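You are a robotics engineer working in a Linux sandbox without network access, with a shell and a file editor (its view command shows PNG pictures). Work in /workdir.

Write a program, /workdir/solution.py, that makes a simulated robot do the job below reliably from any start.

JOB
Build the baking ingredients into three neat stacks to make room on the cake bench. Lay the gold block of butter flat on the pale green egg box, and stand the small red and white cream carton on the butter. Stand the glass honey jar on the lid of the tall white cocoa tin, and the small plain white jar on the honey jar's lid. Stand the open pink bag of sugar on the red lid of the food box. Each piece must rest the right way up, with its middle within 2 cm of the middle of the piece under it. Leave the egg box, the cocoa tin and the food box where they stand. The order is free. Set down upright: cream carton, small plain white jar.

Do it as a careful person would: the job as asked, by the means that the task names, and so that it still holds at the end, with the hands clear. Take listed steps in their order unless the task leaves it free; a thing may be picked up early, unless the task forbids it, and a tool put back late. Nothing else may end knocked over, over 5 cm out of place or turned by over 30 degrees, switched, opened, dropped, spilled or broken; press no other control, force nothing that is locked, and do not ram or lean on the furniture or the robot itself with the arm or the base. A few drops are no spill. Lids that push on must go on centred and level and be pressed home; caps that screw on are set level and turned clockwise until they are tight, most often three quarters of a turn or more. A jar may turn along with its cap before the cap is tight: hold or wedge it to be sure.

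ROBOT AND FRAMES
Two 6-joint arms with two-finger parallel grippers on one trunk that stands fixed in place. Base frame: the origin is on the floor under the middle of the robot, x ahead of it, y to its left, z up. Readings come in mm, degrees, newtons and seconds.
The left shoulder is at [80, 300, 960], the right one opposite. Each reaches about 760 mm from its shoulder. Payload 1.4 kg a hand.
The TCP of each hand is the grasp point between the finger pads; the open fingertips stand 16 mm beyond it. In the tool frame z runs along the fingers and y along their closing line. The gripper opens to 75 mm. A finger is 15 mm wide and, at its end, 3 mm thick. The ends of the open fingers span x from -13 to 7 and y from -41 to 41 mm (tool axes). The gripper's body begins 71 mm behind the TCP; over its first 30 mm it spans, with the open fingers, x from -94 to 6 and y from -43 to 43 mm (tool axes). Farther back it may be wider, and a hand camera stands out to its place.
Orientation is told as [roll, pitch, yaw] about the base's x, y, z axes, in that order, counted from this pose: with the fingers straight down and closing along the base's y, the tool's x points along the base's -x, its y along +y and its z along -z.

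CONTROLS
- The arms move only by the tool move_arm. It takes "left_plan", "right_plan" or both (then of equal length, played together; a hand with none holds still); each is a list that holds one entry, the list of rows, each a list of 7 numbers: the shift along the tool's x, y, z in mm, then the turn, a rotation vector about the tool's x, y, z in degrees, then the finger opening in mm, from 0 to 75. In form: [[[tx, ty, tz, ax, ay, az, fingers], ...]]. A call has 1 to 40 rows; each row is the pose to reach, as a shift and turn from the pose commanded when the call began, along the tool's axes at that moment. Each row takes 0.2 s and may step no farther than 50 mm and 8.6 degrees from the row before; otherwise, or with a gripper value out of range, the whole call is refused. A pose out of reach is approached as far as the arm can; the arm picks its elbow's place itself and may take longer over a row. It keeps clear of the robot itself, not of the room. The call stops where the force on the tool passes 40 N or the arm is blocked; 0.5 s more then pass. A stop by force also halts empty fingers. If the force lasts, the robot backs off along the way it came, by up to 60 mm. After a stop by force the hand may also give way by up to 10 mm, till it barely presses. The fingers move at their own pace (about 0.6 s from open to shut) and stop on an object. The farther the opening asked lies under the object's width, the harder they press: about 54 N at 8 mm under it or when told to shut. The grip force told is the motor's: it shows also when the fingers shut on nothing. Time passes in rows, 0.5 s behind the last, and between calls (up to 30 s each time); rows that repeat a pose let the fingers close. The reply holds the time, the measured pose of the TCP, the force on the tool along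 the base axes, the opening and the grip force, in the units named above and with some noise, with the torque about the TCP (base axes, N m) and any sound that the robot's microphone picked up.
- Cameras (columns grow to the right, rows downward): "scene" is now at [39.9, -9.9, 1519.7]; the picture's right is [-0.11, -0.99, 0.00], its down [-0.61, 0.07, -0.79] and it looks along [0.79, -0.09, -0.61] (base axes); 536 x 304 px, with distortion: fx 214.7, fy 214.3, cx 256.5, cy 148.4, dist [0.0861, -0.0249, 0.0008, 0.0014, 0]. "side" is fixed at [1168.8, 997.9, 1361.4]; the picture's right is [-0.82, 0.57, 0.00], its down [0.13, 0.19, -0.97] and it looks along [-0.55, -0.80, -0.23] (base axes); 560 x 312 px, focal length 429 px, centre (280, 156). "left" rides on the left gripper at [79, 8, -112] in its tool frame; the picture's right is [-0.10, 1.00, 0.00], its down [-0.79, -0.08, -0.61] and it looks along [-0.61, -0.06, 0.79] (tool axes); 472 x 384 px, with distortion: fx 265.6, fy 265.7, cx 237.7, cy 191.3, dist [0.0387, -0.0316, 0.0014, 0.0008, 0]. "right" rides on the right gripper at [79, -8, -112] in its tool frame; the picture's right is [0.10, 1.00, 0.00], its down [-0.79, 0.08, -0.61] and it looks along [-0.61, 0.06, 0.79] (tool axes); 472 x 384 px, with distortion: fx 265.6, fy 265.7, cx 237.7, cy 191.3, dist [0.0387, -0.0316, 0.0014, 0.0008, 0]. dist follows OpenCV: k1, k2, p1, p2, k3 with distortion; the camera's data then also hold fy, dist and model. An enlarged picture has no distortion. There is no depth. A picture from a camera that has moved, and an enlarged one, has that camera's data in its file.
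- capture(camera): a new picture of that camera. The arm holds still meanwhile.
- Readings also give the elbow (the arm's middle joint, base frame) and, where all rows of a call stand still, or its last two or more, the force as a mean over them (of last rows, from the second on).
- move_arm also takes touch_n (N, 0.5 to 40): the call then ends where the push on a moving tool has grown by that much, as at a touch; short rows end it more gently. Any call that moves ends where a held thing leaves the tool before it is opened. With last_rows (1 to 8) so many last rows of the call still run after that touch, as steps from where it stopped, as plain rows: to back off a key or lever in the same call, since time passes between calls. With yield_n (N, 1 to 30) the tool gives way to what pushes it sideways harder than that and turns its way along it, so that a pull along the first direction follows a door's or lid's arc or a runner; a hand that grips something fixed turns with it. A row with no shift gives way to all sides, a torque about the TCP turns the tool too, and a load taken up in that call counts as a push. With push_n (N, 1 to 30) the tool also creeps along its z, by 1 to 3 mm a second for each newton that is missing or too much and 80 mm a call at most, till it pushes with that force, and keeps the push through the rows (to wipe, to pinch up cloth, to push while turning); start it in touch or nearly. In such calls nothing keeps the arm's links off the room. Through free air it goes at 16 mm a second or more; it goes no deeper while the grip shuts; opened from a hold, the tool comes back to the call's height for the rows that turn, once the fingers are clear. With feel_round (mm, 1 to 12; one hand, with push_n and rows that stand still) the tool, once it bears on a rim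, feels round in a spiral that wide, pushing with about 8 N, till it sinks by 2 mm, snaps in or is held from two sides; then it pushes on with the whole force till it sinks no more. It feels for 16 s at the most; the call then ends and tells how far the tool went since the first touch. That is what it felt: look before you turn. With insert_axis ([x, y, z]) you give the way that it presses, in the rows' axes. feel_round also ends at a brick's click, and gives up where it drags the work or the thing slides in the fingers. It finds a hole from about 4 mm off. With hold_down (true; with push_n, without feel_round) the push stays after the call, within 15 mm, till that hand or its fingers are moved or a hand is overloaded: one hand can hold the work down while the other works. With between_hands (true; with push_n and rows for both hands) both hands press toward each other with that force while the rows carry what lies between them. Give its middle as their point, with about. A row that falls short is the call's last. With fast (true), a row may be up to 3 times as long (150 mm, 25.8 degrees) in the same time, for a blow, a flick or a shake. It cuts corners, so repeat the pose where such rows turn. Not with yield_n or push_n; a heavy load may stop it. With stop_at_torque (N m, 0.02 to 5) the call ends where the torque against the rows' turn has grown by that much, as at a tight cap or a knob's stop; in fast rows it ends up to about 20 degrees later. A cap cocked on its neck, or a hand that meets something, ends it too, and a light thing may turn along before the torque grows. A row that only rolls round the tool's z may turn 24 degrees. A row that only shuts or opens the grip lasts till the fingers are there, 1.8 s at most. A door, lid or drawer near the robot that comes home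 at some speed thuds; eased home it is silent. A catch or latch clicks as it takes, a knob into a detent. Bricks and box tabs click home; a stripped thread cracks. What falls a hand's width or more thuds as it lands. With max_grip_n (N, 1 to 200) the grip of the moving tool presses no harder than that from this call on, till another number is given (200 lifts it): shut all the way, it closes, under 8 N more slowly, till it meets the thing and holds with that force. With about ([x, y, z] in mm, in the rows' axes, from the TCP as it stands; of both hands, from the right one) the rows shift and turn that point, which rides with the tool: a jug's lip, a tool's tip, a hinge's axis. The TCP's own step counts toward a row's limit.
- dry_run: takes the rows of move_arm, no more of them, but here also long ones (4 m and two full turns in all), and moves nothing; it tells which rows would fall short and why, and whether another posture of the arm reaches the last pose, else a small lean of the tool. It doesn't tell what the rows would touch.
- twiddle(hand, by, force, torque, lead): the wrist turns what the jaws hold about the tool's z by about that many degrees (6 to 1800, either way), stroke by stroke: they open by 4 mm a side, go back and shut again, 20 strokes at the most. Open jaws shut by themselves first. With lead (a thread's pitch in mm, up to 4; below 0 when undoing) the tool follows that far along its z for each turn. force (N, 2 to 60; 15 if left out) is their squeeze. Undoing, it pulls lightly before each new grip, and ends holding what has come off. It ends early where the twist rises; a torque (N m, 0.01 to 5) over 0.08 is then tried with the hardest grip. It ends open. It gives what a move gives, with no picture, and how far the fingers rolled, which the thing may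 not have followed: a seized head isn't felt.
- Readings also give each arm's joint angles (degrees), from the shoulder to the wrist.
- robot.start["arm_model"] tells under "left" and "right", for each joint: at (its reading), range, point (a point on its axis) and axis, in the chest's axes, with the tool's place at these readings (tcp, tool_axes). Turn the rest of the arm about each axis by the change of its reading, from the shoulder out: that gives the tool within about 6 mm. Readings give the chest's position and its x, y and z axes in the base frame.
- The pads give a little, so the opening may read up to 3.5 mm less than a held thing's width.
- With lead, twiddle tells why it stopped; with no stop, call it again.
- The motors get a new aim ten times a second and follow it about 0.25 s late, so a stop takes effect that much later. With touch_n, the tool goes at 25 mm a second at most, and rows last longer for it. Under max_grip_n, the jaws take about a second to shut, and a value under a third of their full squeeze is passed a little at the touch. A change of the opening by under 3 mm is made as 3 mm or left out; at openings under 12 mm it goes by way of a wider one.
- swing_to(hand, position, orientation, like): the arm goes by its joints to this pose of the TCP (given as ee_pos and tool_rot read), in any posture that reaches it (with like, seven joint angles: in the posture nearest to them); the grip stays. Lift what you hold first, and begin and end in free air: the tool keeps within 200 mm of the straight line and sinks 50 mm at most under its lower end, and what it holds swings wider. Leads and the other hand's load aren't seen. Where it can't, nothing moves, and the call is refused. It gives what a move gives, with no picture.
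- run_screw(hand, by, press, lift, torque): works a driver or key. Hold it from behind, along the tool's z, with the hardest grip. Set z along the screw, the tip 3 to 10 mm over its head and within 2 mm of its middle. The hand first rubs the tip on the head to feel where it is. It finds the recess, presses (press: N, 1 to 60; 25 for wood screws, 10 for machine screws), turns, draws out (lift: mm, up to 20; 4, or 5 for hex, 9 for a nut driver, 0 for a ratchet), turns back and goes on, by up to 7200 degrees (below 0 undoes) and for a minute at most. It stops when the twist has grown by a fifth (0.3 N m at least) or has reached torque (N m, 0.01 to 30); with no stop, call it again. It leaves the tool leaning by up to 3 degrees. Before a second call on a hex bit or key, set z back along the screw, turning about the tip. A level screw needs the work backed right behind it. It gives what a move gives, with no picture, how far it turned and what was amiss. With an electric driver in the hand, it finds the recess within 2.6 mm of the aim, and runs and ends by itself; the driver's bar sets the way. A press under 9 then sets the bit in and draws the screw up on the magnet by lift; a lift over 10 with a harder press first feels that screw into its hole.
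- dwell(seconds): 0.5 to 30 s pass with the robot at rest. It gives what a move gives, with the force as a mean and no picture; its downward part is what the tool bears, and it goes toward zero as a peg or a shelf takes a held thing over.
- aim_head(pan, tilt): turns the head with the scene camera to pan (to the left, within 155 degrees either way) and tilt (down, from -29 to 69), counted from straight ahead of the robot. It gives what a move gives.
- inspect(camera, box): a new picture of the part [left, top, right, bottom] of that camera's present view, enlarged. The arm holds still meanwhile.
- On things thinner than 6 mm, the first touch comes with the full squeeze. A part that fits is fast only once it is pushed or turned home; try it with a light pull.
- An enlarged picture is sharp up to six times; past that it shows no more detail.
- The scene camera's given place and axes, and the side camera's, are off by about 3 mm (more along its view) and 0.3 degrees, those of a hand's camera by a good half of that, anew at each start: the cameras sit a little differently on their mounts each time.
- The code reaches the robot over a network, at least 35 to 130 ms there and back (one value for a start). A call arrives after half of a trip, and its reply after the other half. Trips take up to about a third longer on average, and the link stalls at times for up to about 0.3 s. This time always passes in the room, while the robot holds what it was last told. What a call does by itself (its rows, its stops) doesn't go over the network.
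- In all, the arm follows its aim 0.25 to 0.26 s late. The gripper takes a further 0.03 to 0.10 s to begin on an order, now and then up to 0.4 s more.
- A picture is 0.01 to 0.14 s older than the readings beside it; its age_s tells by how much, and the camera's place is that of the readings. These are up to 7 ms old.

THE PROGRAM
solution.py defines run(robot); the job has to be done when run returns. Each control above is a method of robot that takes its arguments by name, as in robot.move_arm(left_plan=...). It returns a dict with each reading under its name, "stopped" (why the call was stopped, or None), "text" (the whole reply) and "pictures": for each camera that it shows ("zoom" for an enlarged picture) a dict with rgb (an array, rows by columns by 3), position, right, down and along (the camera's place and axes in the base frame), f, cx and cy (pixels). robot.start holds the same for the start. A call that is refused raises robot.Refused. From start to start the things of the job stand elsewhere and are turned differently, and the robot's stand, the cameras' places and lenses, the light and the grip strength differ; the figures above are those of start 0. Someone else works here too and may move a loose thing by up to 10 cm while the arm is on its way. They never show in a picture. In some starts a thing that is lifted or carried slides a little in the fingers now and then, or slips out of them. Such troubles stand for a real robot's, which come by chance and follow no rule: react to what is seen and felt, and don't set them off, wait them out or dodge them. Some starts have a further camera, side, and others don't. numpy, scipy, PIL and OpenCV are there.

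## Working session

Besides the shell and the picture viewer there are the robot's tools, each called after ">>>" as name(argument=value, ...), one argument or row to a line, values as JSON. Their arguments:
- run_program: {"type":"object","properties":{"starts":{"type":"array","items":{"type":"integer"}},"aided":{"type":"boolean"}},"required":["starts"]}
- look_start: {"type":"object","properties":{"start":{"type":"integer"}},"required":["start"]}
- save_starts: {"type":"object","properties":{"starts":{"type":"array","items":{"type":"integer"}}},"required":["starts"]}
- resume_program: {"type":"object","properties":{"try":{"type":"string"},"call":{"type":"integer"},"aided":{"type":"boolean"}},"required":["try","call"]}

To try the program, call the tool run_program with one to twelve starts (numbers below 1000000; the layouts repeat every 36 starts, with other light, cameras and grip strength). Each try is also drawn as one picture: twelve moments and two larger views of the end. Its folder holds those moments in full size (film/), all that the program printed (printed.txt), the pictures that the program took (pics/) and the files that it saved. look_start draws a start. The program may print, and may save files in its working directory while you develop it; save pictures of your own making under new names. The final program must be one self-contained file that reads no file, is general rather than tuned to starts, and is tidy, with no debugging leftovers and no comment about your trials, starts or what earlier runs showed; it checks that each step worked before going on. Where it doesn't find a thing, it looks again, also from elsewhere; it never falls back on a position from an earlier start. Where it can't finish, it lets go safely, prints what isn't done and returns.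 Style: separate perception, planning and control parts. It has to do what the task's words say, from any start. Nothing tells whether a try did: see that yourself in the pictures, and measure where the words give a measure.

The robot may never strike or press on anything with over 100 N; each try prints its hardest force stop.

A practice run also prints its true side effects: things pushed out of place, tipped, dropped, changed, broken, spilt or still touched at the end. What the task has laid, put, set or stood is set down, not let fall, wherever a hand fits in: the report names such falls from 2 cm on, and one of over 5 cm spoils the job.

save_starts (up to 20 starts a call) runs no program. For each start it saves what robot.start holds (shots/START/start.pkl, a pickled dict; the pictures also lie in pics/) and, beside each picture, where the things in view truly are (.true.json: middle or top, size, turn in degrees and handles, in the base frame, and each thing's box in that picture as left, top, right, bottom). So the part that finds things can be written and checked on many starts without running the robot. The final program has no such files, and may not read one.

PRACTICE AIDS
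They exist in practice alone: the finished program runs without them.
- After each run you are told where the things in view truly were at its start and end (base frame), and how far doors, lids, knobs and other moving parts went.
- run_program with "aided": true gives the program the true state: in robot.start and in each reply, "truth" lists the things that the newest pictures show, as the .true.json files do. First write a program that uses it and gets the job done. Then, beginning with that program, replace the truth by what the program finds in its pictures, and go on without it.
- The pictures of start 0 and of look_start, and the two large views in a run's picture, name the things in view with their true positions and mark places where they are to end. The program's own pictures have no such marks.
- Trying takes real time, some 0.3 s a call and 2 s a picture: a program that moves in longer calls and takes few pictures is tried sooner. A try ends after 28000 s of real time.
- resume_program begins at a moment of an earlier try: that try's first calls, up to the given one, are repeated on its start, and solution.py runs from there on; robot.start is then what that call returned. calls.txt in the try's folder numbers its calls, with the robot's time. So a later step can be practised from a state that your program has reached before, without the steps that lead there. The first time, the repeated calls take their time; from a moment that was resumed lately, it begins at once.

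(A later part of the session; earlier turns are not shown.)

>>> run_program(
  starts=[110,111,148,185,223,260,297,334,372,409,446,484],
  aided=true,
)

```text
start 110: the program ran to its end; ended at 364 s after 213 calls; force stops 0; side effects: none; picture: runs/027_start110/film.png
truly, at the start (base frame, mm): butter pack middle [494.0, 49.0, 930.0], turned 0.0 degrees; egg box middle [630.0, 174.0, 945.0], turned -82.0 degrees; light cream carton middle [465.0, 150.0, 976.0], turned -44.0 degrees; honey jar middle [454.0, -152.0, 958.0], turned -96.0 degrees; lid middle [615.0, -240.0, 1030.0], turned 173.0 degrees; small jar middle [530.0, -330.0, 943.0], turned -90.0 degrees; lid middle [454.0, -152.0, 1002.0], turned -96.0 degrees; bag of sugar middle [551.0, -85.0, 979.0], turned 0.0 degrees; lid middle [660.0, -90.0, 969.0], turned -90.0 degrees; jar lid middle [530.0, -330.0, 973.0], turned -90.0 degrees; lid middle [465.0, 150.0, 1041.0], turned -44.0 degrees; cocoa tin middle [615.0, -240.0, 973.0], turned 173.0 degrees; top tool unit drawer middle [662.0, -335.0, 780.0], slid to 0.0 (shut 0.0, open 475.0); food box middle [660.0, -90.0, 940.0], turned -90.0 degrees; left tin cupboard door middle [464.0, 414.0, 511.0], turned to 0.0 degrees (shut 0.0, open 108.0); second tool unit drawer middle [662.0, -335.0, 636.0], slid to 0.0 (shut 0.0, open 475.0)
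truly, at the end (base frame, mm): butter pack middle [628.0, 175.0, 1000.0], turned -36.0 degrees; egg box middle [630.0, 174.0, 945.0], turned -82.0 degrees; light cream carton middle [630.0, 174.0, 1086.0], turned -13.0 degrees; honey jar middle [616.0, -241.0, 1087.0], turned -108.0 degrees; lid middle [615.0, -240.0, 1030.0], turned 173.0 degrees; small jar middle [619.0, -243.0, 1172.0], turned -78.0 degrees; lid middle [616.0, -241.0, 1132.0], turned -108.0 degrees; bag of sugar middle [662.0, -93.0, 1047.0], turned 17.0 degrees; lid middle [660.0, -90.0, 969.0], turned -90.0 degrees
truly, parts that move: top tool unit drawer slides from 0 (shut) to 475 (open) mm: 0 at the start, 0 to 0 on the way, 0 at the end; left tin cupboard door turns from 0 (shut) to 108 (open) degrees: 0 at the start, 0 to 0 on the way, 0 at the end; second tool unit drawer slides from 0 (shut) to 475 (open) mm: 0 at the start, 0 to 0 on the way, 0 at the end; turntable plate turns from 0 (shut) to 360 (open) degrees: 0 at the start, 0 to 0 on the way, 0 at the end; right tin cupboard door turns from 0 (shut) to 108 (open) degrees: 0 at the start, 0 to 0 on the way, 0 at the end

start 111: the program ran to its end; ended at 353 s after 209 calls; force stops 0; side effects: none; picture: runs/027_start111/film.png
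truly, at the start (base frame, mm): butter pack middle [472.0, 62.0, 930.0], turned 0.0 degrees; egg box middle [585.0, 187.0, 945.0], turned -91.0 degrees; light cream carton middle [477.0, 161.0, 976.0], turned -39.0 degrees; honey jar middle [492.0, -154.0, 958.0], turned -124.0 degrees; lid middle [614.0, -197.0, 1030.0], turned -178.0 degrees; small jar middle [530.0, -280.0, 943.0], turned -90.0 degrees; lid middle [492.0, -154.0, 1002.0], turned -124.0 degrees; bag of sugar middle [479.0, -25.0, 979.0], turned 0.0 degrees; lid middle [660.0, -40.0, 969.0], turned -90.0 degrees; jar lid middle [530.0, -280.0, 973.0], turned -90.0 degrees; lid middle [477.0, 161.0, 1041.0], turned -39.0 degrees; cocoa tin middle [614.0, -197.0, 973.0], turned -178.0 degrees; top tool unit drawer middle [662.0, -285.0, 780.0], slid to 0.0 (shut 0.0, open 475.0); second tool unit drawer middle [662.0, -285.0, 636.0], slid to 0.0 (shut 0.0, open 475.0); right tin cupboard door middle [464.0, 166.0, 511.0], turned to 0.0 degrees (shut 0.0, open 108.0); food box middle [660.0, -40.0, 940.0], turned -90.0 degrees
truly, at the end (base frame, mm): butter pack middle [588.0, 184.0, 1000.0], turned -60.0 degrees; egg box middle [585.0, 187.0, 945.0], turned -91.0 degrees; light cream carton middle [590.0, 183.0, 1086.0], turned -12.0 degrees; honey jar middle [615.0, -198.0, 1087.0], turned -130.0 degrees; lid middle [614.0, -197.0, 1030.0], turned -178.0 degrees; small jar middle [621.0, -201.0, 1172.0], turned -78.0 degrees; lid middle [615.0, -198.0, 1132.0], turned -130.0 degrees; bag of sugar middle [662.0, -43.0, 1047.0], turned 25.0 degrees; lid middle [659.0, -40.0, 969.0], turned -90.0 degrees
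truly, parts that move: top tool unit drawer slides from 0 (shut) to 475 (open) mm: 0 at the start, 0 to 0 on the way, 0 at the end; second tool unit drawer slides from 0 (shut) to 475 (open) mm: 0 at the start, 0 to 0 on the way, 0 at the end; right tin cupboard door turns from 0 (shut) to 108 (open) degrees: 0 at the start, 0 to 0 on the way, 0 at the end; turntable plate turns from 0 (shut) to 360 (open) degrees: 0 at the start, 0 to 0 on the way, 0 at the end

start 148: the program ran to its end; ended at 357 s after 221 calls; force stops 0; side effects: none; picture: runs/027_start148/film.png
truly, at the start (base frame, mm): butter pack middle [414.0, 31.0, 930.0], turned 0.0 degrees; egg box middle [593.0, 184.0, 945.0], turned 88.0 degrees; light cream carton middle [469.0, 164.0, 976.0], turned 1.0 degrees; honey jar middle [472.0, -175.0, 958.0], turned 88.0 degrees; lid middle [574.0, -221.0, 1030.0], turned -166.0 degrees; small jar middle [480.0, -280.0, 943.0], turned -90.0 degrees; lid middle [472.0, -175.0, 1002.0], turned 88.0 degrees; bag of sugar middle [494.0, -73.0, 979.0], turned 0.0 degrees; lid middle [610.0, -40.0, 969.0], turned -90.0 degrees; jar lid middle [480.0, -280.0, 973.0], turned -90.0 degrees; lid middle [469.0, 164.0, 1041.0], turned 1.0 degrees; cocoa tin middle [574.0, -221.0, 973.0], turned -166.0 degrees; top tool unit drawer middle [612.0, -285.0, 780.0], slid to 0.0 (shut 0.0, open 475.0); second tool unit drawer middle [612.0, -285.0, 636.0], slid to 0.0 (shut 0.0, open 475.0); food box middle [610.0, -40.0, 940.0], turned -90.0 degrees; right tin cupboard door middle [414.0, 166.0, 511.0], turned to 0.0 degrees (shut 0.0, open 108.0)
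truly, at the end (base frame, mm): butter pack middle [591.0, 186.0, 1000.0], turned -12.0 degrees; egg box middle [593.0, 184.0, 945.0], turned 88.0 degrees; light cream carton middle [587.0, 190.0, 1086.0], turned -6.0 degrees; honey jar middle [577.0, -220.0, 1087.0], turned 88.0 degrees; lid middle [574.0, -221.0, 1030.0], turned -166.0 degrees; small jar middle [578.0, -218.0, 1172.0], turned -84.0 degrees; lid middle [577.0, -220.0, 1132.0], turned 88.0 degrees; bag of sugar middle [610.0, -43.0, 1047.0], turned 24.0 degrees; lid middle [610.0, -40.0, 969.0], turned -90.0 degrees
truly, parts that move: top tool unit drawer slides from 0 (shut) to 475 (open) mm: 0 at the start, 0 to 0 on the way, 0 at the end; second tool unit drawer slides from 0 (shut) to 475 (open) mm: 0 at the start, 0 to 0 on the way, 0 at the end; right tin cupboard door turns from 0 (shut) to 108 (open) degrees: 0 at the start, 0 to 0 on the way, 0 at the end; turntable plate turns from 0 (shut) to 360 (open) degrees: 0 at the start, 0 to 0 on the way, 0 at the end

start 185: the program ran to its end; ended at 342 s after 202 calls; force stops 0; side effects: none; picture: runs/027_start185/film.png
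truly, at the start (base frame, mm): butter pack middle [505.0, 24.0, 930.0], turned 0.0 degrees; egg box middle [635.0, 135.0, 945.0], turned -81.0 degrees; light cream carton middle [518.0, 219.0, 976.0], turned 123.0 degrees; honey jar middle [534.0, -218.0, 958.0], turned 8.0 degrees; lid middle [652.0, -257.0, 1030.0], turned 19.0 degrees; small jar middle [530.0, -330.0, 943.0], turned -90.0 degrees; lid middle [534.0, -218.0, 1002.0], turned 8.0 degrees; bag of sugar middle [527.0, -98.0, 979.0], turned 0.0 degrees; lid middle [660.0, -90.0, 969.0], turned -90.0 degrees; jar lid middle [530.0, -330.0, 973.0], turned -90.0 degrees; lid middle [518.0, 219.0, 1041.0], turned 123.0 degrees; cocoa tin middle [652.0, -257.0, 973.0], turned 19.0 degrees; top tool unit drawer middle [662.0, -335.0, 780.0], slid to 0.0 (shut 0.0, open 475.0); food box middle [660.0, -90.0, 940.0], turned -90.0 degrees; left tin cupboard door middle [464.0, 414.0, 511.0], turned to 0.0 degrees (shut 0.0, open 108.0); second tool unit drawer middle [662.0, -335.0, 636.0], slid to 0.0 (shut 0.0, open 475.0)
truly, at the end (base frame, mm): butter pack middle [633.0, 134.0, 1000.0], turned 24.0 degrees; egg box middle [635.0, 135.0, 945.0], turned -81.0 degrees; light cream carton middle [633.0, 136.0, 1086.0], turned 72.0 degrees; honey jar middle [650.0, -258.0, 1087.0], turned 10.0 degrees; lid middle [652.0, -257.0, 1030.0], turned 19.0 degrees; small jar middle [648.0, -258.0, 1172.0], turned -78.0 degrees; lid middle [650.0, -258.0, 1132.0], turned 10.0 degrees; bag of sugar middle [661.0, -92.0, 1047.0], turned 17.0 degrees; lid middle [660.0, -90.0, 969.0], turned -90.0 degrees
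truly, parts that move: top tool unit drawer slides from 0 (shut) to 475 (open) mm: 0 at the start, 0 to 0 on the way, 0 at the end; left tin cupboard door turns from 0 (shut) to 108 (open) degrees: 0 at the start, 0 to 0 on the way, 0 at the end; second tool unit drawer slides from 0 (shut) to 475 (open) mm: 0 at the start, 0 to 0 on the way, 0 at the end; turntable plate turns from 0 (shut) to 360 (open) degrees: 0 at the start, 0 to 0 on the way, 0 at the end

start 223: the program ran to its end; ended at 180 s after 90 calls; force stops 0; side effects: none; picture: runs/027_start223/film.png
truly, at the start (base frame, mm): butter pack middle [421.0, 38.0, 930.0], turned 0.0 degrees; egg box middle [590.0, 164.0, 945.0], turned -101.0 degrees; light cream carton middle [413.0, 140.0, 976.0], turned -122.0 degrees; honey jar middle [408.0, -165.0, 958.0], turned -109.0 degrees; lid middle [596.0, -232.0, 1030.0], turned 79.0 degrees; small jar middle [480.0, -280.0, 943.0], turned -90.0 degrees; lid middle [408.0, -165.0, 1002.0], turned -109.0 degrees; bag of sugar middle [444.0, -71.0, 979.0], turned 0.0 degrees; lid middle [610.0, -40.0, 969.0], turned -90.0 degrees; jar lid middle [480.0, -280.0, 973.0], turned -90.0 degrees; lid middle [413.0, 140.0, 1041.0], turned -122.0 degrees; cocoa tin middle [596.0, -232.0, 973.0], turned 79.0 degrees; top tool unit drawer middle [612.0, -285.0, 780.0], slid to 0.0 (shut 0.0, open 475.0); second tool unit drawer middle [612.0, -285.0, 636.0], slid to 0.0 (shut 0.0, open 475.0); food box middle [610.0, -40.0, 940.0], turned -90.0 degrees; right tin cupboard door middle [414.0, 166.0, 511.0], turned to 0.0 degrees (shut 0.0, open 108.0)
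truly, at the end (base frame, mm): butter pack middle [421.0, 38.0, 930.0], turned 0.0 degrees; egg box middle [590.0, 164.0, 945.0], turned -101.0 degrees; light cream carton middle [413.0, 140.0, 976.0], turned -122.0 degrees; honey jar middle [408.0, -165.0, 958.0], turned -109.0 degrees; lid middle [596.0, -232.0, 1030.0], turned 79.0 degrees; small jar middle [480.0, -280.0, 943.0], turned -90.0 degrees; lid middle [408.0, -165.0, 1002.0], turned -109.0 degrees; bag of sugar middle [444.0, -71.0, 979.0], turned 0.0 degrees; lid middle [610.0, -40.0, 969.0], turned -90.0 degrees; jar lid middle [480.0, -280.0, 973.0], turned -90.0 degrees
truly, parts that move: top tool unit drawer slides from 0 (shut) to 475 (open) mm: 0 at the start, 0 to 0 on the way, 0 at the end; second tool unit drawer slides from 0 (shut) to 475 (open) mm: 0 at the start, 0 to 0 on the way, 0 at the end; right tin cupboard door turns from 0 (shut) to 108 (open) degrees: 0 at the start, 0 to 0 on the way, 0 at the end; turntable plate turns from 0 (shut) to 360 (open) degrees: -0.4 at the start, -0.4 to -0.4 on the way, -0.4 at the end

start 260: the program ran to its end; ended at 365 s after 217 calls; force stops 0; side effects: none; picture: runs/027_start260/film.png
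truly, at the start (base frame, mm): butter pack middle [467.0, 22.0, 930.0], turned 0.0 degrees; egg box middle [620.0, 160.0, 945.0], turned -90.0 degrees; light cream carton middle [503.0, 256.0, 976.0], turned -19.0 degrees; honey jar middle [481.0, -178.0, 958.0], turned 6.0 degrees; lid middle [643.0, -266.0, 1030.0], turned 165.0 degrees; small jar middle [530.0, -280.0, 943.0], turned -90.0 degrees; lid middle [481.0, -178.0, 1002.0], turned 6.0 degrees; bag of sugar middle [507.0, -56.0, 979.0], turned 0.0 degrees; lid middle [660.0, -40.0, 969.0], turned -90.0 degrees; jar lid middle [530.0, -280.0, 973.0], turned -90.0 degrees; lid middle [503.0, 256.0, 1041.0], turned -20.0 degrees; cocoa tin middle [643.0, -266.0, 973.0], turned 165.0 degrees; top tool unit drawer middle [662.0, -285.0, 780.0], slid to 0.0 (shut 0.0, open 475.0); right tin cupboard door middle [464.0, 166.0, 511.0], turned to 0.0 degrees (shut 0.0, open 108.0); second tool unit drawer middle [662.0, -285.0, 636.0], slid to 0.0 (shut 0.0, open 475.0); left tin cupboard door middle [464.0, 464.0, 511.0], turned to 0.0 degrees (shut 0.0, open 108.0)
truly, at the end (base frame, mm): butter pack middle [620.0, 161.0, 1000.0], turned -12.0 degrees; egg box middle [620.0, 160.0, 945.0], turned -90.0 degrees; light cream carton middle [621.0, 161.0, 1086.0], turned -12.0 degrees; honey jar middle [644.0, -268.0, 1087.0], turned -9.0 degrees; lid middle [643.0, -266.0, 1030.0], turned 165.0 degrees; small jar middle [641.0, -267.0, 1172.0], turned -85.0 degrees; lid middle [644.0, -268.0, 1132.0], turned -9.0 degrees; bag of sugar middle [659.0, -36.0, 1047.0], turned 24.0 degrees; lid middle [659.0, -41.0, 969.0], turned -90.0 degrees
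truly, parts that move: top tool unit drawer slides from 0 (shut) to 475 (open) mm: 0 at the start, 0 to 0 on the way, 0 at the end; right tin cupboard door turns from 0 (shut) to 108 (open) degrees: 0 at the start, 0 to 0 on the way, 0 at the end; second tool unit drawer slides from 0 (shut) to 475 (open) mm: 0 at the start, 0 to 0 on the way, 0 at the end; left tin cupboard door turns from 0 (shut) to 108 (open) degrees: 0 at the start, 0 to 0 on the way, 0 at the end; turntable plate turns from 0 (shut) to 360 (open) degrees: 0 at the start, 0 to 0 on the way, 0 at the end

start 297: the program ran to its end; ended at 389 s after 238 calls; force stops 0; side effects: none; picture: runs/027_start297/film.png
truly, at the start (base frame, mm): butter pack middle [530.0, 142.0, 930.0], turned 0.0 degrees; egg box middle [677.0, 257.0, 945.0], turned -92.0 degrees; light cream carton middle [530.0, 268.0, 976.0], turned 139.0 degrees; honey jar middle [560.0, -130.0, 958.0], turned -90.0 degrees; lid middle [680.0, -214.0, 1030.0], turned -94.0 degrees; small jar middle [580.0, -230.0, 943.0], turned -90.0 degrees; lid middle [560.0, -130.0, 1002.0], turned -90.0 degrees; bag of sugar middle [597.0, -46.0, 979.0], turned 0.0 degrees; lid middle [710.0, 10.0, 969.0], turned -90.0 degrees; jar lid middle [580.0, -230.0, 973.0], turned -90.0 degrees; lid middle [530.0, 268.0, 1041.0], turned 139.0 degrees; cocoa tin middle [680.0, -214.0, 973.0], turned -94.0 degrees; top tool unit drawer middle [712.0, -235.0, 780.0], slid to 0.0 (shut 0.0, open 475.0); second tool unit drawer middle [712.0, -235.0, 636.0], slid to 0.0 (shut 0.0, open 475.0); right tin cupboard door middle [514.0, 216.0, 511.0], turned to 0.0 degrees (shut 0.0, open 108.0); food box middle [710.0,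 10.0, 940.0], turned -90.0 degrees
truly, at the end (base frame, mm): butter pack middle [679.0, 258.0, 1000.0], turned 48.0 degrees; egg box middle [677.0, 257.0, 945.0], turned -92.0 degrees; light cream carton middle [680.0, 258.0, 1086.0], turned 174.0 degrees; honey jar middle [681.0, -221.0, 1087.0], turned -96.0 degrees; lid middle [680.0, -214.0, 1030.0], turned -94.0 degrees; small jar middle [688.0, -224.0, 1172.0], turned -89.0 degrees; lid middle [681.0, -221.0, 1132.0], turned -96.0 degrees; bag of sugar middle [713.0, 13.0, 1047.0], turned -23.0 degrees; lid middle [710.0, 10.0, 969.0], turned -90.0 degrees
truly, parts that move: top tool unit drawer slides from 0 (shut) to 475 (open) mm: 0 at the start, 0 to 0 on the way, 0 at the end; second tool unit drawer slides from 0 (shut) to 475 (open) mm: 0 at the start, 0 to 0 on the way, 0 at the end; right tin cupboard door turns from 0 (shut) to 108 (open) degrees: 0 at the start, 0 to 0 on the way, 0 at the end; turntable plate turns from 0 (shut) to 360 (open) degrees: 0 at the start, 0 to 0 on the way, 0 at the end

start 334: the program ran to its end; ended at 361 s after 211 calls; force stops 0; side effects: none; picture: runs/027_start334/film.png
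truly, at the start (base frame, mm): butter pack middle [470.0, 99.0, 930.0], turned 0.0 degrees; egg box middle [632.0, 228.0, 945.0], turned 81.0 degrees; light cream carton middle [497.0, 281.0, 976.0], turned 48.0 degrees; honey jar middle [538.0, -148.0, 958.0], turned 172.0 degrees; lid middle [665.0, -167.0, 1030.0], turned -162.0 degrees; small jar middle [530.0, -230.0, 943.0], turned -90.0 degrees; lid middle [538.0, -148.0, 1002.0], turned 172.0 degrees; bag of sugar middle [527.0, -64.0, 979.0], turned 0.0 degrees; lid middle [660.0, 10.0, 969.0], turned -90.0 degrees; lid middle [497.0, 281.0, 1041.0], turned 48.0 degrees; jar lid middle [530.0, -230.0, 973.0], turned -90.0 degrees; top tool unit drawer middle [662.0, -235.0, 780.0], slid to 0.0 (shut 0.0, open 475.0); cocoa tin middle [665.0, -167.0, 973.0], turned -162.0 degrees; right tin cupboard door middle [464.0, 216.0, 511.0], turned to 0.0 degrees (shut 0.0, open 108.0); second tool unit drawer middle [662.0, -235.0, 636.0], slid to 0.0 (shut 0.0, open 475.0)
truly, at the end (base frame, mm): butter pack middle [628.0, 228.0, 1000.0], turned 29.0 degrees; egg box middle [632.0, 228.0, 945.0], turned 81.0 degrees; light cream carton middle [626.0, 229.0, 1086.0], turned 84.0 degrees; honey jar middle [664.0, -168.0, 1087.0], turned -164.0 degrees; lid middle [665.0, -167.0, 1030.0], turned -162.0 degrees; small jar middle [667.0, -167.0, 1172.0], turned -78.0 degrees; lid middle [664.0, -168.0, 1132.0], turned -164.0 degrees; bag of sugar middle [661.0, 8.0, 1047.0], turned 24.0 degrees; lid middle [660.0, 10.0, 969.0], turned -90.0 degrees
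truly, parts that move: top tool unit drawer slides from 0 (shut) to 475 (open) mm: 0 at the start, 0 to 0 on the way, 0 at the end; right tin cupboard door turns from 0 (shut) to 108 (open) degrees: 0 at the start, 0 to 0 on the way, 0 at the end; second tool unit drawer slides from 0 (shut) to 475 (open) mm: 0 at the start, 0 to 0 on the way, 0 at the end; turntable plate turns from 0 (shut) to 360 (open) degrees: 0 at the start, 0 to 0 on the way, 0 at the end

start 372: the program ran to its end; ended at 354 s after 224 calls; force stops 0; side effects: none; picture: runs/027_start372/film.png
truly, at the start (base frame, mm): butter pack middle [422.0, 48.0, 930.0], turned 0.0 degrees; egg box middle [592.0, 102.0, 945.0], turned 97.0 degrees; light cream carton middle [452.0, 212.0, 976.0], turned -174.0 degrees; honey jar middle [411.0, -228.0, 958.0], turned 49.0 degrees; lid middle [585.0, -361.0, 1030.0], turned 64.0 degrees; small jar middle [480.0, -330.0, 943.0], turned -90.0 degrees; lid middle [411.0, -228.0, 1002.0], turned 49.0 degrees; bag of sugar middle [478.0, -60.0, 979.0], turned 0.0 degrees; lid middle [610.0, -90.0, 969.0], turned -90.0 degrees; jar lid middle [480.0, -330.0, 973.0], turned -90.0 degrees; lid middle [452.0, 212.0, 1041.0], turned -175.0 degrees; cocoa tin middle [585.0, -361.0, 973.0], turned 64.0 degrees; top tool unit drawer middle [612.0, -335.0, 780.0], slid to 0.0 (shut 0.0, open 475.0); left tin cupboard door middle [414.0, 414.0, 511.0], turned to 0.0 degrees (shut 0.0, open 108.0); second tool unit drawer middle [612.0, -335.0, 636.0], slid to 0.0 (shut 0.0, open 475.0); right tin cupboard door middle [414.0, 116.0, 511.0], turned to 0.0 degrees (shut 0.0, open 108.0)
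truly, at the end (base frame, mm): butter pack middle [590.0, 102.0, 1000.0], turned -12.0 degrees; egg box middle [592.0, 102.0, 945.0], turned 97.0 degrees; light cream carton middle [589.0, 101.0, 1086.0], turned 165.0 degrees; honey jar middle [584.0, -363.0, 1087.0], turned 32.0 degrees; lid middle [585.0, -361.0, 1030.0], turned 64.0 degrees; small jar middle [581.0, -363.0, 1172.0], turned -90.0 degrees; lid middle [584.0, -363.0, 1132.0], turned 32.0 degrees; bag of sugar middle [611.0, -92.0, 1047.0], turned 24.0 degrees; lid middle [610.0, -90.0, 969.0], turned -90.0 degrees
truly, parts that move: top tool unit drawer slides from 0 (shut) to 475 (open) mm: 0 at the start, 0 to 0 on the way, 0 at the end; left tin cupboard door turns from 0 (shut) to 108 (open) degrees: 0 at the start, 0 to 0 on the way, 0 at the end; second tool unit drawer slides from 0 (shut) to 475 (open) mm: 0 at the start, 0 to 0 on the way, 0 at the end; right tin cupboard door turns from 0 (shut) to 108 (open) degrees: 0 at the start, 0 to 0 on the way, 0 at the end; turntable plate turns from 0 (shut) to 360 (open) degrees: 0 at the start, 0 to 0 on the way, 0 at the end

start 409: the program ran to its end; ended at 384 s after 237 calls; force stops 0; side effects: none; picture: runs/027_start409/film.png
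truly, at the start (base frame, mm): butter pack middle [524.0, -29.0, 930.0], turned 0.0 degrees; egg box middle [612.0, 148.0, 945.0], turned 178.0 degrees; light cream carton middle [474.0, 155.0, 976.0], turned 21.0 degrees; honey jar middle [530.0, -212.0, 958.0], turned 111.0 degrees; lid middle [664.0, -299.0, 1030.0], turned -119.0 degrees; small jar middle [530.0, -330.0, 943.0], turned -90.0 degrees; lid middle [530.0, -212.0, 1002.0], turned 111.0 degrees; bag of sugar middle [481.0, -119.0, 979.0], turned 0.0 degrees; lid middle [660.0, -90.0, 969.0], turned -90.0 degrees; jar lid middle [530.0, -330.0, 973.0], turned -90.0 degrees; lid middle [474.0, 155.0, 1041.0], turned 21.0 degrees; cocoa tin middle [664.0, -299.0, 973.0], turned -119.0 degrees; top tool unit drawer middle [662.0, -335.0, 780.0], slid to 0.0 (shut 0.0, open 475.0); food box middle [660.0, -90.0, 940.0], turned -90.0 degrees; left tin cupboard door middle [464.0, 414.0, 511.0], turned to 0.0 degrees (shut 0.0, open 108.0); second tool unit drawer middle [662.0, -335.0, 636.0], slid to 0.0 (shut 0.0, open 475.0)
truly, at the end (base frame, mm): butter pack middle [613.0, 147.0, 1000.0], turned -30.0 degrees; egg box middle [612.0, 148.0, 945.0], turned 178.0 degrees; light cream carton middle [612.0, 145.0, 1086.0], turned 38.0 degrees; honey jar middle [663.0, -300.0, 1087.0], turned 99.0 degrees; lid middle [664.0, -299.0, 1030.0], turned -119.0 degrees; small jar middle [661.0, -303.0, 1172.0], turned -90.0 degrees; lid middle [663.0, -300.0, 1132.0], turned 99.0 degrees; bag of sugar middle [660.0, -93.0, 1047.0], turned 17.0 degrees; lid middle [657.0, -92.0, 969.0], turned -91.0 degrees
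truly, parts that move: top tool unit drawer slides from 0 (shut) to 475 (open) mm: 0 at the start, 0 to 0 on the way, 0 at the end; left tin cupboard door turns from 0 (shut) to 108 (open) degrees: 0 at the start, 0 to 0 on the way, 0 at the end; second tool unit drawer slides from 0 (shut) to 475 (open) mm: 0 at the start, 0 to 0 on the way, 0 at the end; turntable plate turns from 0 (shut) to 360 (open) degrees: 0 at the start, 0 to 0 on the way, 0 at the end

start 446: the program ran to its end; ended at 435 s after 295 calls; force stops 0; side effects: none; picture: runs/027_start446/film.png
truly, at the start (base frame, mm): butter pack middle [470.0, 124.0, 930.0], turned 0.0 degrees; egg box middle [605.0, 292.0, 945.0], turned -63.0 degrees; light cream carton middle [465.0, 230.0, 976.0], turned 130.0 degrees; honey jar middle [519.0, -114.0, 958.0], turned -134.0 degrees; lid middle [648.0, -163.0, 1030.0], turned 43.0 degrees; small jar middle [530.0, -230.0, 943.0], turned -90.0 degrees; lid middle [519.0, -114.0, 1002.0], turned -134.0 degrees; bag of sugar middle [500.0, 21.0, 979.0], turned 0.0 degrees; lid middle [660.0, 10.0, 969.0], turned -90.0 degrees; lid middle [465.0, 230.0, 1041.0], turned 130.0 degrees; jar lid middle [530.0, -230.0, 973.0], turned -90.0 degrees; top tool unit drawer middle [662.0, -235.0, 780.0], slid to 0.0 (shut 0.0, open 475.0); cocoa tin middle [648.0, -163.0, 973.0], turned 43.0 degrees; right tin cupboard door middle [464.0, 216.0, 511.0], turned to 0.0 degrees (shut 0.0, open 108.0); second tool unit drawer middle [662.0, -235.0, 636.0], slid to 0.0 (shut 0.0, open 475.0)
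truly, at the end (base frame, mm): butter pack middle [602.0, 292.0, 1000.0], turned -30.0 degrees; egg box middle [605.0, 292.0, 945.0], turned -63.0 degrees; light cream carton middle [605.0, 291.0, 1086.0], turned 178.0 degrees; honey jar middle [646.0, -164.0, 1087.0], turned -143.0 degrees; lid middle [648.0, -163.0, 1030.0], turned 43.0 degrees; small jar middle [646.0, -162.0, 1172.0], turned -79.0 degrees; lid middle [646.0, -164.0, 1132.0], turned -143.0 degrees; bag of sugar middle [660.0, 13.0, 1047.0], turned -25.0 degrees; lid middle [660.0, 10.0, 969.0], turned -90.0 degrees
truly, parts that move: top tool unit drawer slides from 0 (shut) to 475 (open) mm: 0 at the start, 0 to 0 on the way, 0 at the end; right tin cupboard door turns from 0 (shut) to 108 (open) degrees: 0 at the start, 0 to 0 on the way, 0 at the end; second tool unit drawer slides from 0 (shut) to 475 (open) mm: 0 at the start, 0 to 0 on the way, 0 at the end; turntable plate turns from 0 (shut) to 360 (open) degrees: 0 at the start, 0 to 0 on the way, 0 at the end

start 484: the program ran to its end; ended at 344 s after 231 calls; force stops 0; side effects: none; picture: runs/027_start484/film.png
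truly, at the start (base frame, mm): butter pack middle [553.0, 75.0, 930.0], turned 0.0 degrees; egg box middle [683.0, 279.0, 945.0], turned 157.0 degrees; light cream carton middle [539.0, 253.0, 976.0], turned 178.0 degrees; honey jar middle [586.0, -129.0, 958.0], turned 31.0 degrees; lid middle [695.0, -274.0, 1030.0], turned -15.0 degrees; small jar middle [580.0, -280.0, 943.0], turned -90.0 degrees; lid middle [586.0, -129.0, 1002.0], turned 31.0 degrees; bag of sugar middle [530.0, -32.0, 979.0], turned 0.0 degrees; lid middle [710.0, -40.0, 969.0], turned -90.0 degrees; jar lid middle [580.0, -280.0, 973.0], turned -90.0 degrees; lid middle [539.0, 253.0, 1041.0], turned 178.0 degrees; cocoa tin middle [695.0, -274.0, 973.0], turned -15.0 degrees; top tool unit drawer middle [712.0, -285.0, 780.0], slid to 0.0 (shut 0.0, open 475.0); second tool unit drawer middle [712.0, -285.0, 636.0], slid to 0.0 (shut 0.0, open 475.0); food box middle [710.0, -40.0, 940.0], turned -90.0 degrees; right tin cupboard door middle [514.0, 166.0, 511.0], turned to 0.0 degrees (shut 0.0, open 108.0)
truly, at the end (base frame, mm): butter pack middle [683.0, 281.0, 1000.0], turned -12.0 degrees; egg box middle [683.0, 279.0, 945.0], turned 157.0 degrees; light cream carton middle [683.0, 283.0, 1086.0], turned -180.0 degrees; honey jar middle [694.0, -274.0, 1087.0], turned 31.0 degrees; lid middle [695.0, -274.0, 1030.0], turned -15.0 degrees; small jar middle [694.0, -272.0, 1172.0], turned -90.0 degrees; lid middle [694.0, -274.0, 1132.0], turned 31.0 degrees; bag of sugar middle [711.0, -41.0, 1047.0], turned 6.0 degrees; lid middle [710.0, -40.0, 969.0], turned -90.0 degrees
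truly, parts that move: top tool unit drawer slides from 0 (shut) to 475 (open) mm: 0 at the start, 0 to 0 on the way, 0 at the end; second tool unit drawer slides from 0 (shut) to 475 (open) mm: 0 at the start, 0 to 0 on the way, 0 at the end; right tin cupboard door turns from 0 (shut) to 108 (open) degrees: 0 at the start, 0 to 0 on the way, 0 at the end; turntable plate turns from 0 (shut) to 360 (open) degrees: 0 at the start, 0 to 0 on the way, 0 at the end
```

```bash
cd /workdir; cut -c1-240 runs/027_start223/log.txt | head -70; ls runs/027_start223 runs/027_start223/pics | head -30
```

```text
[   4.6 #1]   go 3 42.0 l at[ 131.9  522.2 1029.8] err[-1.9 -2.2  0.2 -0.4  0.3 -0.5] dq[-0.5  0.4 -0.5 -0.2 -0.3 -0. ] gap 3  open 74.9 f[ 0.4 -2.3 -2.5]
[  10.1 #3]   go 3 42.0 r at[ 131.7 -522.4 1031. ] err[-1.7  2.4 -1.   0.5  0.4  0.6] dq[-0.4  0.4 -0.2 -0.4 -0.2 -0. ] gap 3  open 74.9 f[-0.5  2.6 -2.2]
[  18.7 #11]   go 1 42.0 l at[ 268.7  278.5 1069.2] err[ 1.3  1.5  0.8 -0.3 -0.5  0.2] dq[-0.2  0.1  0.7 -1.   0.3 -1. ] gap 3  open 74.9 f[0.3 1.1 1.6]
[  23.3 #14]   go 1 42.0 l at[ 262.3  180.4 1253.1] err[-2.3 -0.4 -3.1  0.2  0.3 -0.2] dq[ 0.3 -0.1 -0.  -0.4  0.3 -0.3] gap 3  open 74.9 f[ 1.2  1.7 -3. ]
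[  27.2 #17]   go 1 42.0 l at[ 489.   196.  1171.1] err[ 1.   4.  -1.1 -0.2  0.4 -0.1] dq[-0.7  0.2 -0.5 -0.  -0.9 -0.6] gap 5  open 74.9 f[-3.6 -0.8 -3.4]
[  30.9 #20]   go 1 42.0 l at[ 500.4   43.1 1162.5] err[-0.4 -3.1 -2.5 -0.2  0.2 -0.2] dq[ 0.4  0.5 -0.6  0.8  0.3  0.5] gap 3  open 74.9 f[-2.6  4.3 -2.8]
[  37.0 #23]   go 1 42.0 l at[ 379.9  250.6 1149.8] err[ 0.1 -0.6  0.2  0.2 -0.1 -0.2] dq[-0.3  0.4 -0.5  0.7 -0.5  0.3] gap 1  open 74.9 f[-2.   0.5 -2.6]
[  42.8 #26]   go 1 42.0 l at[ 479.3  -50.  1167.5] err[ 0.7 -0.  -2.5  0.1  0.  -0.1] dq[ 0.2  0.3  0.1 -0.7  0.2  0.2] gap 3  open 74.9 f[-3.1  4.4 -3.6]
[  46.5 #29]   go 1 42.0 l at[ 518.8  172.  1152.3] err[ 1.2 -2.   2.7 -0.2 -0.4 -0. ] dq[-0.1  0.5 -0.7  0.6 -0.5 -0.3] gap 1  open 74.9 f[-5.1 -1.7 -4.2]
[  51.2 #32]   go 1 42.0 l at[ 479.5  279.3 1199.5] err[ 0.5  0.7  0.5  0.1 -0.3  0.2] dq[ 0.2  0.3 -0.1  0.2  0.4  0.3] gap 2  open 74.9 f[-4.3  0.8 -4.8]
[  55.1 #35]   go 1 42.0 l at[ 439.2  379.  1208.8] err[ 0.8  1.   1.2  0.1 -0.2  0.2] dq[-0.2 -0.3  0.4 -0.6 -0.4  0.3] gap 2  open 74.9 f[2.  0.8 1.1]
[  62.4 #38]   go 1 42.0 l at[ 129.7  518.6 1031.1] err[ 0.3  1.4 -1.1 -0.3 -0.  -0.1] dq[-0.3  0.8 -0.1  0.2  0.2 -0.6] gap 3  open 74.9 f[ 0.9 -1.7  0. ]
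[  62.4 #38] CAL 9 [ 0.5  0.6  0.1 -0.3  0.   1.9 -2.1  4.6 -0.9 -0.1 -0. ]
[  78.7 #39]   go 1 42.0 r at[ 271.3 -278.6 1068.9] err[-1.3 -1.4  1.1 -0.  -0.4 -0.3] dq[ 0.6  0.1  0.6 -0.1  0.9  0.1] gap 1  open 74.9 f[ 0.  -0.4  2. ]
[  83.1 #42]   go 1 42.0 r at[ 259.9 -182.3 1248.3] err[ 0.1  2.3  1.7  0.2 -0.5  0.7] dq[-0.6  0.1 -0.1 -0.9 -0.7 -0.6] gap 4  open 74.9 f[-2.2  1.  -4.5]
[  87.0 #45]   go 1 42.0 r at[ 488.9 -199.7 1170.9] err[ 1.1 -0.3 -0.9  0.1  0.3 -0.2] dq[-0.3  0.4 -0.5 -0.6 -0.5 -0.3] gap 5  open 74.9 f[-3.9  0.3 -3.9]
[  90.7 #48]   go 1 42.0 r at[ 498.1  -38.3 1163.2] err[ 1.9 -1.7 -3.2  0.2  0.1 -0.2] dq[0.2 0.3 0.1 0.2 0.5 0.3] gap 4  open 74.9 f[-2.3 -3.7 -3.2]
[  96.8 #51]   go 1 42.0 r at[ 380.8 -250.3 1148.8] err[-0.8  0.3  1.2 -0.  -0.1 -0.2] dq[-0.2  0.4 -0.3  0.6 -0.3  0.5] gap 2  open 74.9 f[1.7 1.  2.1]
[ 102.7 #54]   go 1 42.0 r at[ 479.2   49.1 1167.7] err[ 0.8  0.9 -2.7 -0.1  0.3  0.1] dq[ 0.2  0.7 -0.4 -0.4  0.4  0.4] gap 4  open 74.9 f[-2.8 -2.1 -1.5]
[ 106.4 #57]   go 1 42.0 r at[ 520.9 -171.2 1150.5] err[-0.9  1.2  4.5  0.2 -0.2  0.4] dq[-0.1  0.9 -1.7  1.4 -0.7 -0.6] gap 1  open 74.9 f[-6.3  1.1 -3.9]
[ 111.0 #60]   go 1 42.0 r at[ 480.3 -279.3 1201.2] err[-0.3 -0.7 -1.2 -0.  -0.4  0.1] dq[ 0.1 -0.   0.5 -0.2  0.4  0.3] gap 2  open 74.9 f[-2.8 -0.5 -4.4]
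[ 115.0 #63]   go 1 42.0 r at[ 441.2 -378.9 1208.6] err[-1.2 -1.1  1.4 -0.2 -0.2 -0.4] dq[-0.3 -0.7  0.4 -0.3 -0.4  0.3] gap 4  open 74.9 f[ 2.3 -1.   0.7]
[ 122.2 #66]   go 1 42.0 r at[ 128.5 -517.7 1028.2] err[ 1.5 -2.3  1.8 -0.2 -0.1  0. ] dq[-0.1  0.6 -0.6  0.3  0.4 -0.4] gap 2  open 74.9 f[ 0.9  2.8 -1.1]
[ 122.2 #66] CAL 7 [ -0.    0.    0.2  -3.3   1.1   2.3 -17.9   1.7   0.7   0.1   0.5]
[ 122.2 #66] SEARCH food  0.64 [-1.4 -1.   0. ]-1d | cream 0.29 [-0.9  1.5  0. ]-2d | bag o 0.17 [-2.3  0.4  0. ]-2d | cocoa 0.27 [-4.1 -1.9  0. ] | honey 0.10 [-2.1  0.7  0. ] | butte 0.32 [-2.   1.7  0. ]-0d | egg b 0.17 [-1.  -1.2  0. ]-
[ 122.2 #72] SURVEY ~food  0.87 | ~cream 0.84 | ~bag o 0.84 | ~cocoa 0.82 | ~honey 0.79 | ~butte 0.77 | ~egg b 0.83 | ~small 0.89
[ 122.2 #72] MOVE honey jar:right grip[50.  0. 60.] pick[ 405.9 -164.3  960.    18. ] place[ 591.9 -233.9 1088.5    6. ] cost 0.0
      ! right hand out of reach, approached as far as the arm can row 10 (row 10: the arm would meet the robot's body; short by 19.0 mm and 4.0 degrees)
[ 163.5 #73]   go 2 42.0 r at[ 212.  -309.4  990.1] err[128.  123.7   9.9  -0.1 -21.6  35.2] dq[ 16.4  18.4   5.4 -47.5 -11.1 -16.8] gap 181  open 74.9 f[-0.2 -3.6  1. ]
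      ! right hand out of reach, approached as far as the arm can row 1 (row 1: the arm would meet the robot's body; short by 16.0 mm and 4.0 degrees)
[ 164.3 #74]   go 1 10.0 r at[ 212.1 -309.   990.2] err[127.8 123.2   9.8  -0.2 -21.6  35.3] dq[ 17.3  20.3   6.3 -49.7 -13.3 -19.2] gap 188  open 74.9 f[ 0.5 -2.   1. ]
      ! right hand out of reach, approached as far as the arm can row 1 (row 1: the arm would meet the robot's body; short by 17.0 mm and 2.0 degrees)
[ 165.1 #75]   go 1 10.0 r at[ 212.1 -309.   990.2] err[127.9 123.2   9.8  -0.2 -21.6  35.3] dq[ 18.9  20.3   8.  -49.7 -13.3 -19.2] gap 187  open 74.9 f[ 0.  -2.3  1.6]
[ 166.2 #76]   go 1 10.0 r at[ 212.1 -309.   990.2] err[127.9 123.2   9.8  -0.2 -21.6  35.3] dq[ 18.9  20.3   8.  -49.7 -13.3 -19.2] gap 187  open 74.9 f[ 0.5 -1.8  1.1]
[ 167.2 #77]   go 1 10.0 r at[ 212.1 -309.   990.2] err[127.9 123.2   9.8  -0.2 -21.6  35.3] dq[ 18.9  20.3   8.  -49.7 -13.3 -19.2] gap 187  open 74.9 f[ 0.2 -1.8  0.4]
[ 167.2 #77]  settled 177.8 F [17. 17. 17. 17. 17. 17.] b [ 8.  8.  8. -8. -8. -8.]
[ 167.2 #82] REVIEW ~food  0.86 | ~cream 0.84 | ~bag o 0.85 | ~cocoa 0.81 | ~honey 0.82 | ~butte 0.78 | ~egg b 0.82 | ~small 0.86
[ 167.2 #82] CLOSE honey jar right [-0.2  6.5  0. ] lat 6.2 edges 0.31
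      ! right hand out of reach, approached as far as the arm can row 1 (row 1: the arm would meet the robot's body; short by 4.0 mm and 0.0 degrees)
[ 169.6 #83]   go 1 10.0 r at[ 212.2 -309.   990. ] err[146.2 134.5   0.   -0.1 -21.6  35.3] dq[ 19.9  26.4   3.8 -55.1  -9.  -15.3] gap 216  open 74.9 f[-0.3 -0.5  1.1]
      ! right hand out of reach, approached as far as the arm can row 1 (row 1: the arm would meet the robot's body; short by 16.0 mm and 3.0 degrees)
[ 170.4 #84]   go 1 10.0 r at[ 212.2 -309.   990. ] err[146.2 134.5   0.   -0.1 -21.6  35.3] dq[ 19.9  26.4   5.6 -55.1 -10.8 -17.1] gap 211  open 74.9 f[-0.1 -1.6  1.6]
      ! right hand out of reach, approached as far as the arm can row 1 (row 1: the arm would meet the robot's body; short by 14.0 mm and 3.0 degrees)
[ 171.3 #85]   go 1 10.0 r at[ 212.2 -309.   990. ] err[146.2 134.5   0.   -0.1 -21.6  35.3] dq[ 19.9  26.4   7.2 -55.  -12.4 -18.7] gap 207  open 74.9 f[ 0.  -1.7  0.8]
[ 172.3 #86]   go 1 10.0 r at[ 212.1 -309.   989.9] err[146.2 134.5   0.1  -0.1 -21.6  35.3] dq[ 19.9  26.4   7.2 -55.  -12.4 -18.6] gap 207  open 74.9 f[-0.7 -1.1  1.6]
[ 173.4 #87]   go 1 10.0 r at[ 212.1 -309.   989.9] err[146.2 134.5   0.1  -0.1 -21.6  35.3] dq[ 19.9  26.4   7.2 -55.1 -12.4 -18.6] gap 207  open 74.9 f[-0.2 -2.3  1. ]
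[ 173.4 #87]  settled 198.7 F [17. 17. 17. 17. 17. 17.] b [ 8.  8.  8. -8. -8. -8.]
[ 174.8 #88]  fingers (75.0,) {} r at[ 212.1 -309.   989.8] err[146.3 134.5   0.2  -0.1 -21.7  35.3] dq[ 19.9  26.4   7.2 -55.  -12.4 -18.6] gap 207  open 74.9 f[-0.4 -0.8  0.9] 0.1
      ! right hand out of reach, approached as far as the arm can row 3 (row 3: joint 4 at its end (1 is at the shoulder); short by 16.0 mm and 1.0 degrees)
[ 176.0 #89]   go 1 10.0 r at[ 124.  -319.7 1029. ] err[ 22.2 -10.7   0.8  -0.8 -18.7  37.1] dq[-119.2   30.9    4.5   -0.1  -74.5 -146.4] gap 125  open 74.9 f[ 1.7 -0.1 -0.7]
Trying again: the right hand does not get to the honey jar.
      ! right hand out of reach, approached as far as the arm can row 1 (row 1: joint 4 at its end (1 is at the shoulder); short by 5.0 mm and 3.0 degrees)
[ 179.5 #90]   go 1 10.0 r at[ 123.9 -319.5 1030. ] err[-18.9 -24.2  54.8  -2.1 -17.9  37.6] dq[-143.2   42.7   -8.6    0.3  -59.  -146.8] gap 202  open 74.9 f[1.5 0.5 0.1]
Giving up: there is no clear way.
Not done: the bag of sugar does not stand on the middle of the food box.
Not done: the butter does not stand on the middle of the egg box.
Not done: the cream carton does not stand on the middle of the butter.
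Not done: the honey jar does not stand on the middle of the cocoa tin.
Not done: the small jar does not stand on the middle of the honey jar.
[ 179.5 #90] END cpu 68.799974828
runs/027_start223:
calls.txt
film
film.png
log.txt
pics
printed.txt
rec.pkl
solution.py

runs/027_start223/pics:
000_left.json
000_left.png
000_right.json
000_right.png
000_scene.json
000_scene.png
000_side.json
000_side.png
007_zoom.json
007_zoom.png
008_zoom.json
008_zoom.png
009_zoom.json
009_zoom.png
010_zoom.json
010_zoom.png
011_zoom.json
011_zoom.png
012_zoom.json
```

```bash
cd /workdir; for r in runs/027_start*; do echo == $r; grep -E "Trying|Not done|Giving|Traceback|PARK|GONE|refused|stopped|CAL " $r/log.txt | cut -c1-110 | head -8; done
```

```text
== runs/027_start110
[  62.7 #42] CAL 9 [ 0.8  0.2  0.2  1.6  3.2 -3.3  8.8 -3.7 -5.   0.  -0. ]
[ 123.5 #70] CAL 9 [ 0.3  0.7 -0.   0.2  0.4  3.5  4.3  0.4 -1.7 -0.1 -0.1]
== runs/027_start111
[  61.2 #42] CAL 8 [-0.4  1.  -0.3 -3.2  0.3 -0.2 -9.9  3.1  3.2  0.3 -0.2]
[ 120.2 #70] CAL 9 [ 0.4  1.4 -0.1  3.8  0.7 -0.7 20.8  1.  -4.2  0.3 -0.7]
== runs/027_start148
[  61.3 #43] CAL 9 [ 1.4  0.1 -0.3  0.5  4.  -2.3  2.1 -7.8 -6.6 -0.   0.1]
[ 120.2 #71] CAL 9 [-0.3  0.4  0.  -0.4 -1.1  0.5 -1.1 -4.3 -2.4 -0.1  0.1]
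== runs/027_start185
[  59.8 #40] CAL 9 [ -0.3   0.8  -0.   -2.3  -1.1   1.7 -15.5  -5.5   0.4   0.   -0.1]
[ 118.2 #68] CAL 9 [  0.1   0.6  -0.5  -1.7   0.6  -0.2 -15.4  -7.2   0.4   0.    0.3]
== runs/027_start223
[  62.4 #38] CAL 9 [ 0.5  0.6  0.1 -0.3  0.   1.9 -2.1  4.6 -0.9 -0.1 -0. ]
[ 122.2 #66] CAL 7 [ -0.    0.    0.2  -3.3   1.1   2.3 -17.9   1.7   0.7   0.1   0.5]
Trying again: the right hand does not get to the honey jar.
Giving up: there is no clear way.
Not done: the bag of sugar does not stand on the middle of the food box.
Not done: the butter does not stand on the middle of the egg box.
Not done: the cream carton does not stand on the middle of the butter.
Not done: the honey jar does not stand on the middle of the cocoa tin.
== runs/027_start260
[  63.1 #43] CAL 9 [ 0.2  0.4  0.2  0.   0.1 -2.1  8.2 -3.7 -3.6 -0.1 -0.1]
[ 123.4 #71] CAL 9 [-0.4  0.6  0.5  4.8 -0.3 -1.5 26.2 -1.3 -5.5 -0.1 -0.3]
== runs/027_start297
[  59.6 #42] CAL 9 [ 0.7  1.3 -0.6 -1.   1.4  3.9 -1.7  3.2 -1.8 -0.2 -0.4]
[ 118.0 #70] CAL 9 [ 0.1  1.5 -0.4 -1.   1.5 -2.  -2.3  1.5  1.2 -0.  -0.2]
[ 305.6 #181] MOVE small jar:right grip[27.  0. 65.] pick[ 585.8 -234.3  937.     6. ] place[521.5   5.7 937. 
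== runs/027_start334
[  61.6 #41] CAL 9 [ 0.3  0.5 -0.3  1.4  0.7  0.8  6.7 -3.3 -4.  -0.1  0. ]
[ 121.6 #69] CAL 9 [ 0.5  0.3  0.2 -0.7  1.8 -1.4  1.3 -0.5  0.6  0.   0.3]
== runs/027_start372
[  62.6 #43] CAL 9 [ 0.1 -0.   0.3  2.9  1.2 -5.8 13.2 -3.1 -2.2  0.1  0.7]
[ 121.8 #71] CAL 9 [-0.2  0.5 -0.  -2.  -0.8  2.  -7.5  1.5 -2.3  0.  -0.1]
== runs/027_start409
[  62.1 #44] CAL 9 [ 0.3  0.4  0.5  3.1  1.7 -0.7 17.4  4.8 -4.   0.1 -0.1]
[ 121.1 #72] CAL 9 [-0.1  0.3  0.7  2.5 -1.9  0.7 19.1  3.8 -4.3  0.1 -0.1]
      ! stopped stopped in row 12 (right hand): the held thing left the tool; the commanded pose is now the me
Trying again: the cream carton slipped out of the fingers.
== runs/027_start446
[  60.6 #44] CAL 8 [ 0.2  0.5 -0.5  0.7  0.7  3.8 -4.1  1.8 -3.6 -0.1  0.2]
[ 118.8 #72] CAL 9 [ 0.4  0.5 -0.6  0.2  0.6  0.6 -5.6 -0.4 -2.6  0.1  0.2]
Trying again: the butter has been moved.
      ! stopped stopped in row 11 (left hand): the held thing left the tool; the commanded pose is now the mea
Trying again: the cream carton slipped out of the fingers.
      ! stopped stopped in row 11 (left hand): the held thing left the tool; the commanded pose is now the mea
Trying again: the cream carton slipped out of the fingers.
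== runs/027_start484
[  60.4 #45] CAL 9 [ 0.   0.7 -0.2  1.9  0.3  0.8  6.  -0.3 -5.3 -0.1 -0.1]
[ 118.6 #73] CAL 9 [-0.2  0.4  0.4  1.4 -0.7 -1.8  8.   2.2 -4.3 -0.1 -0. ]
```

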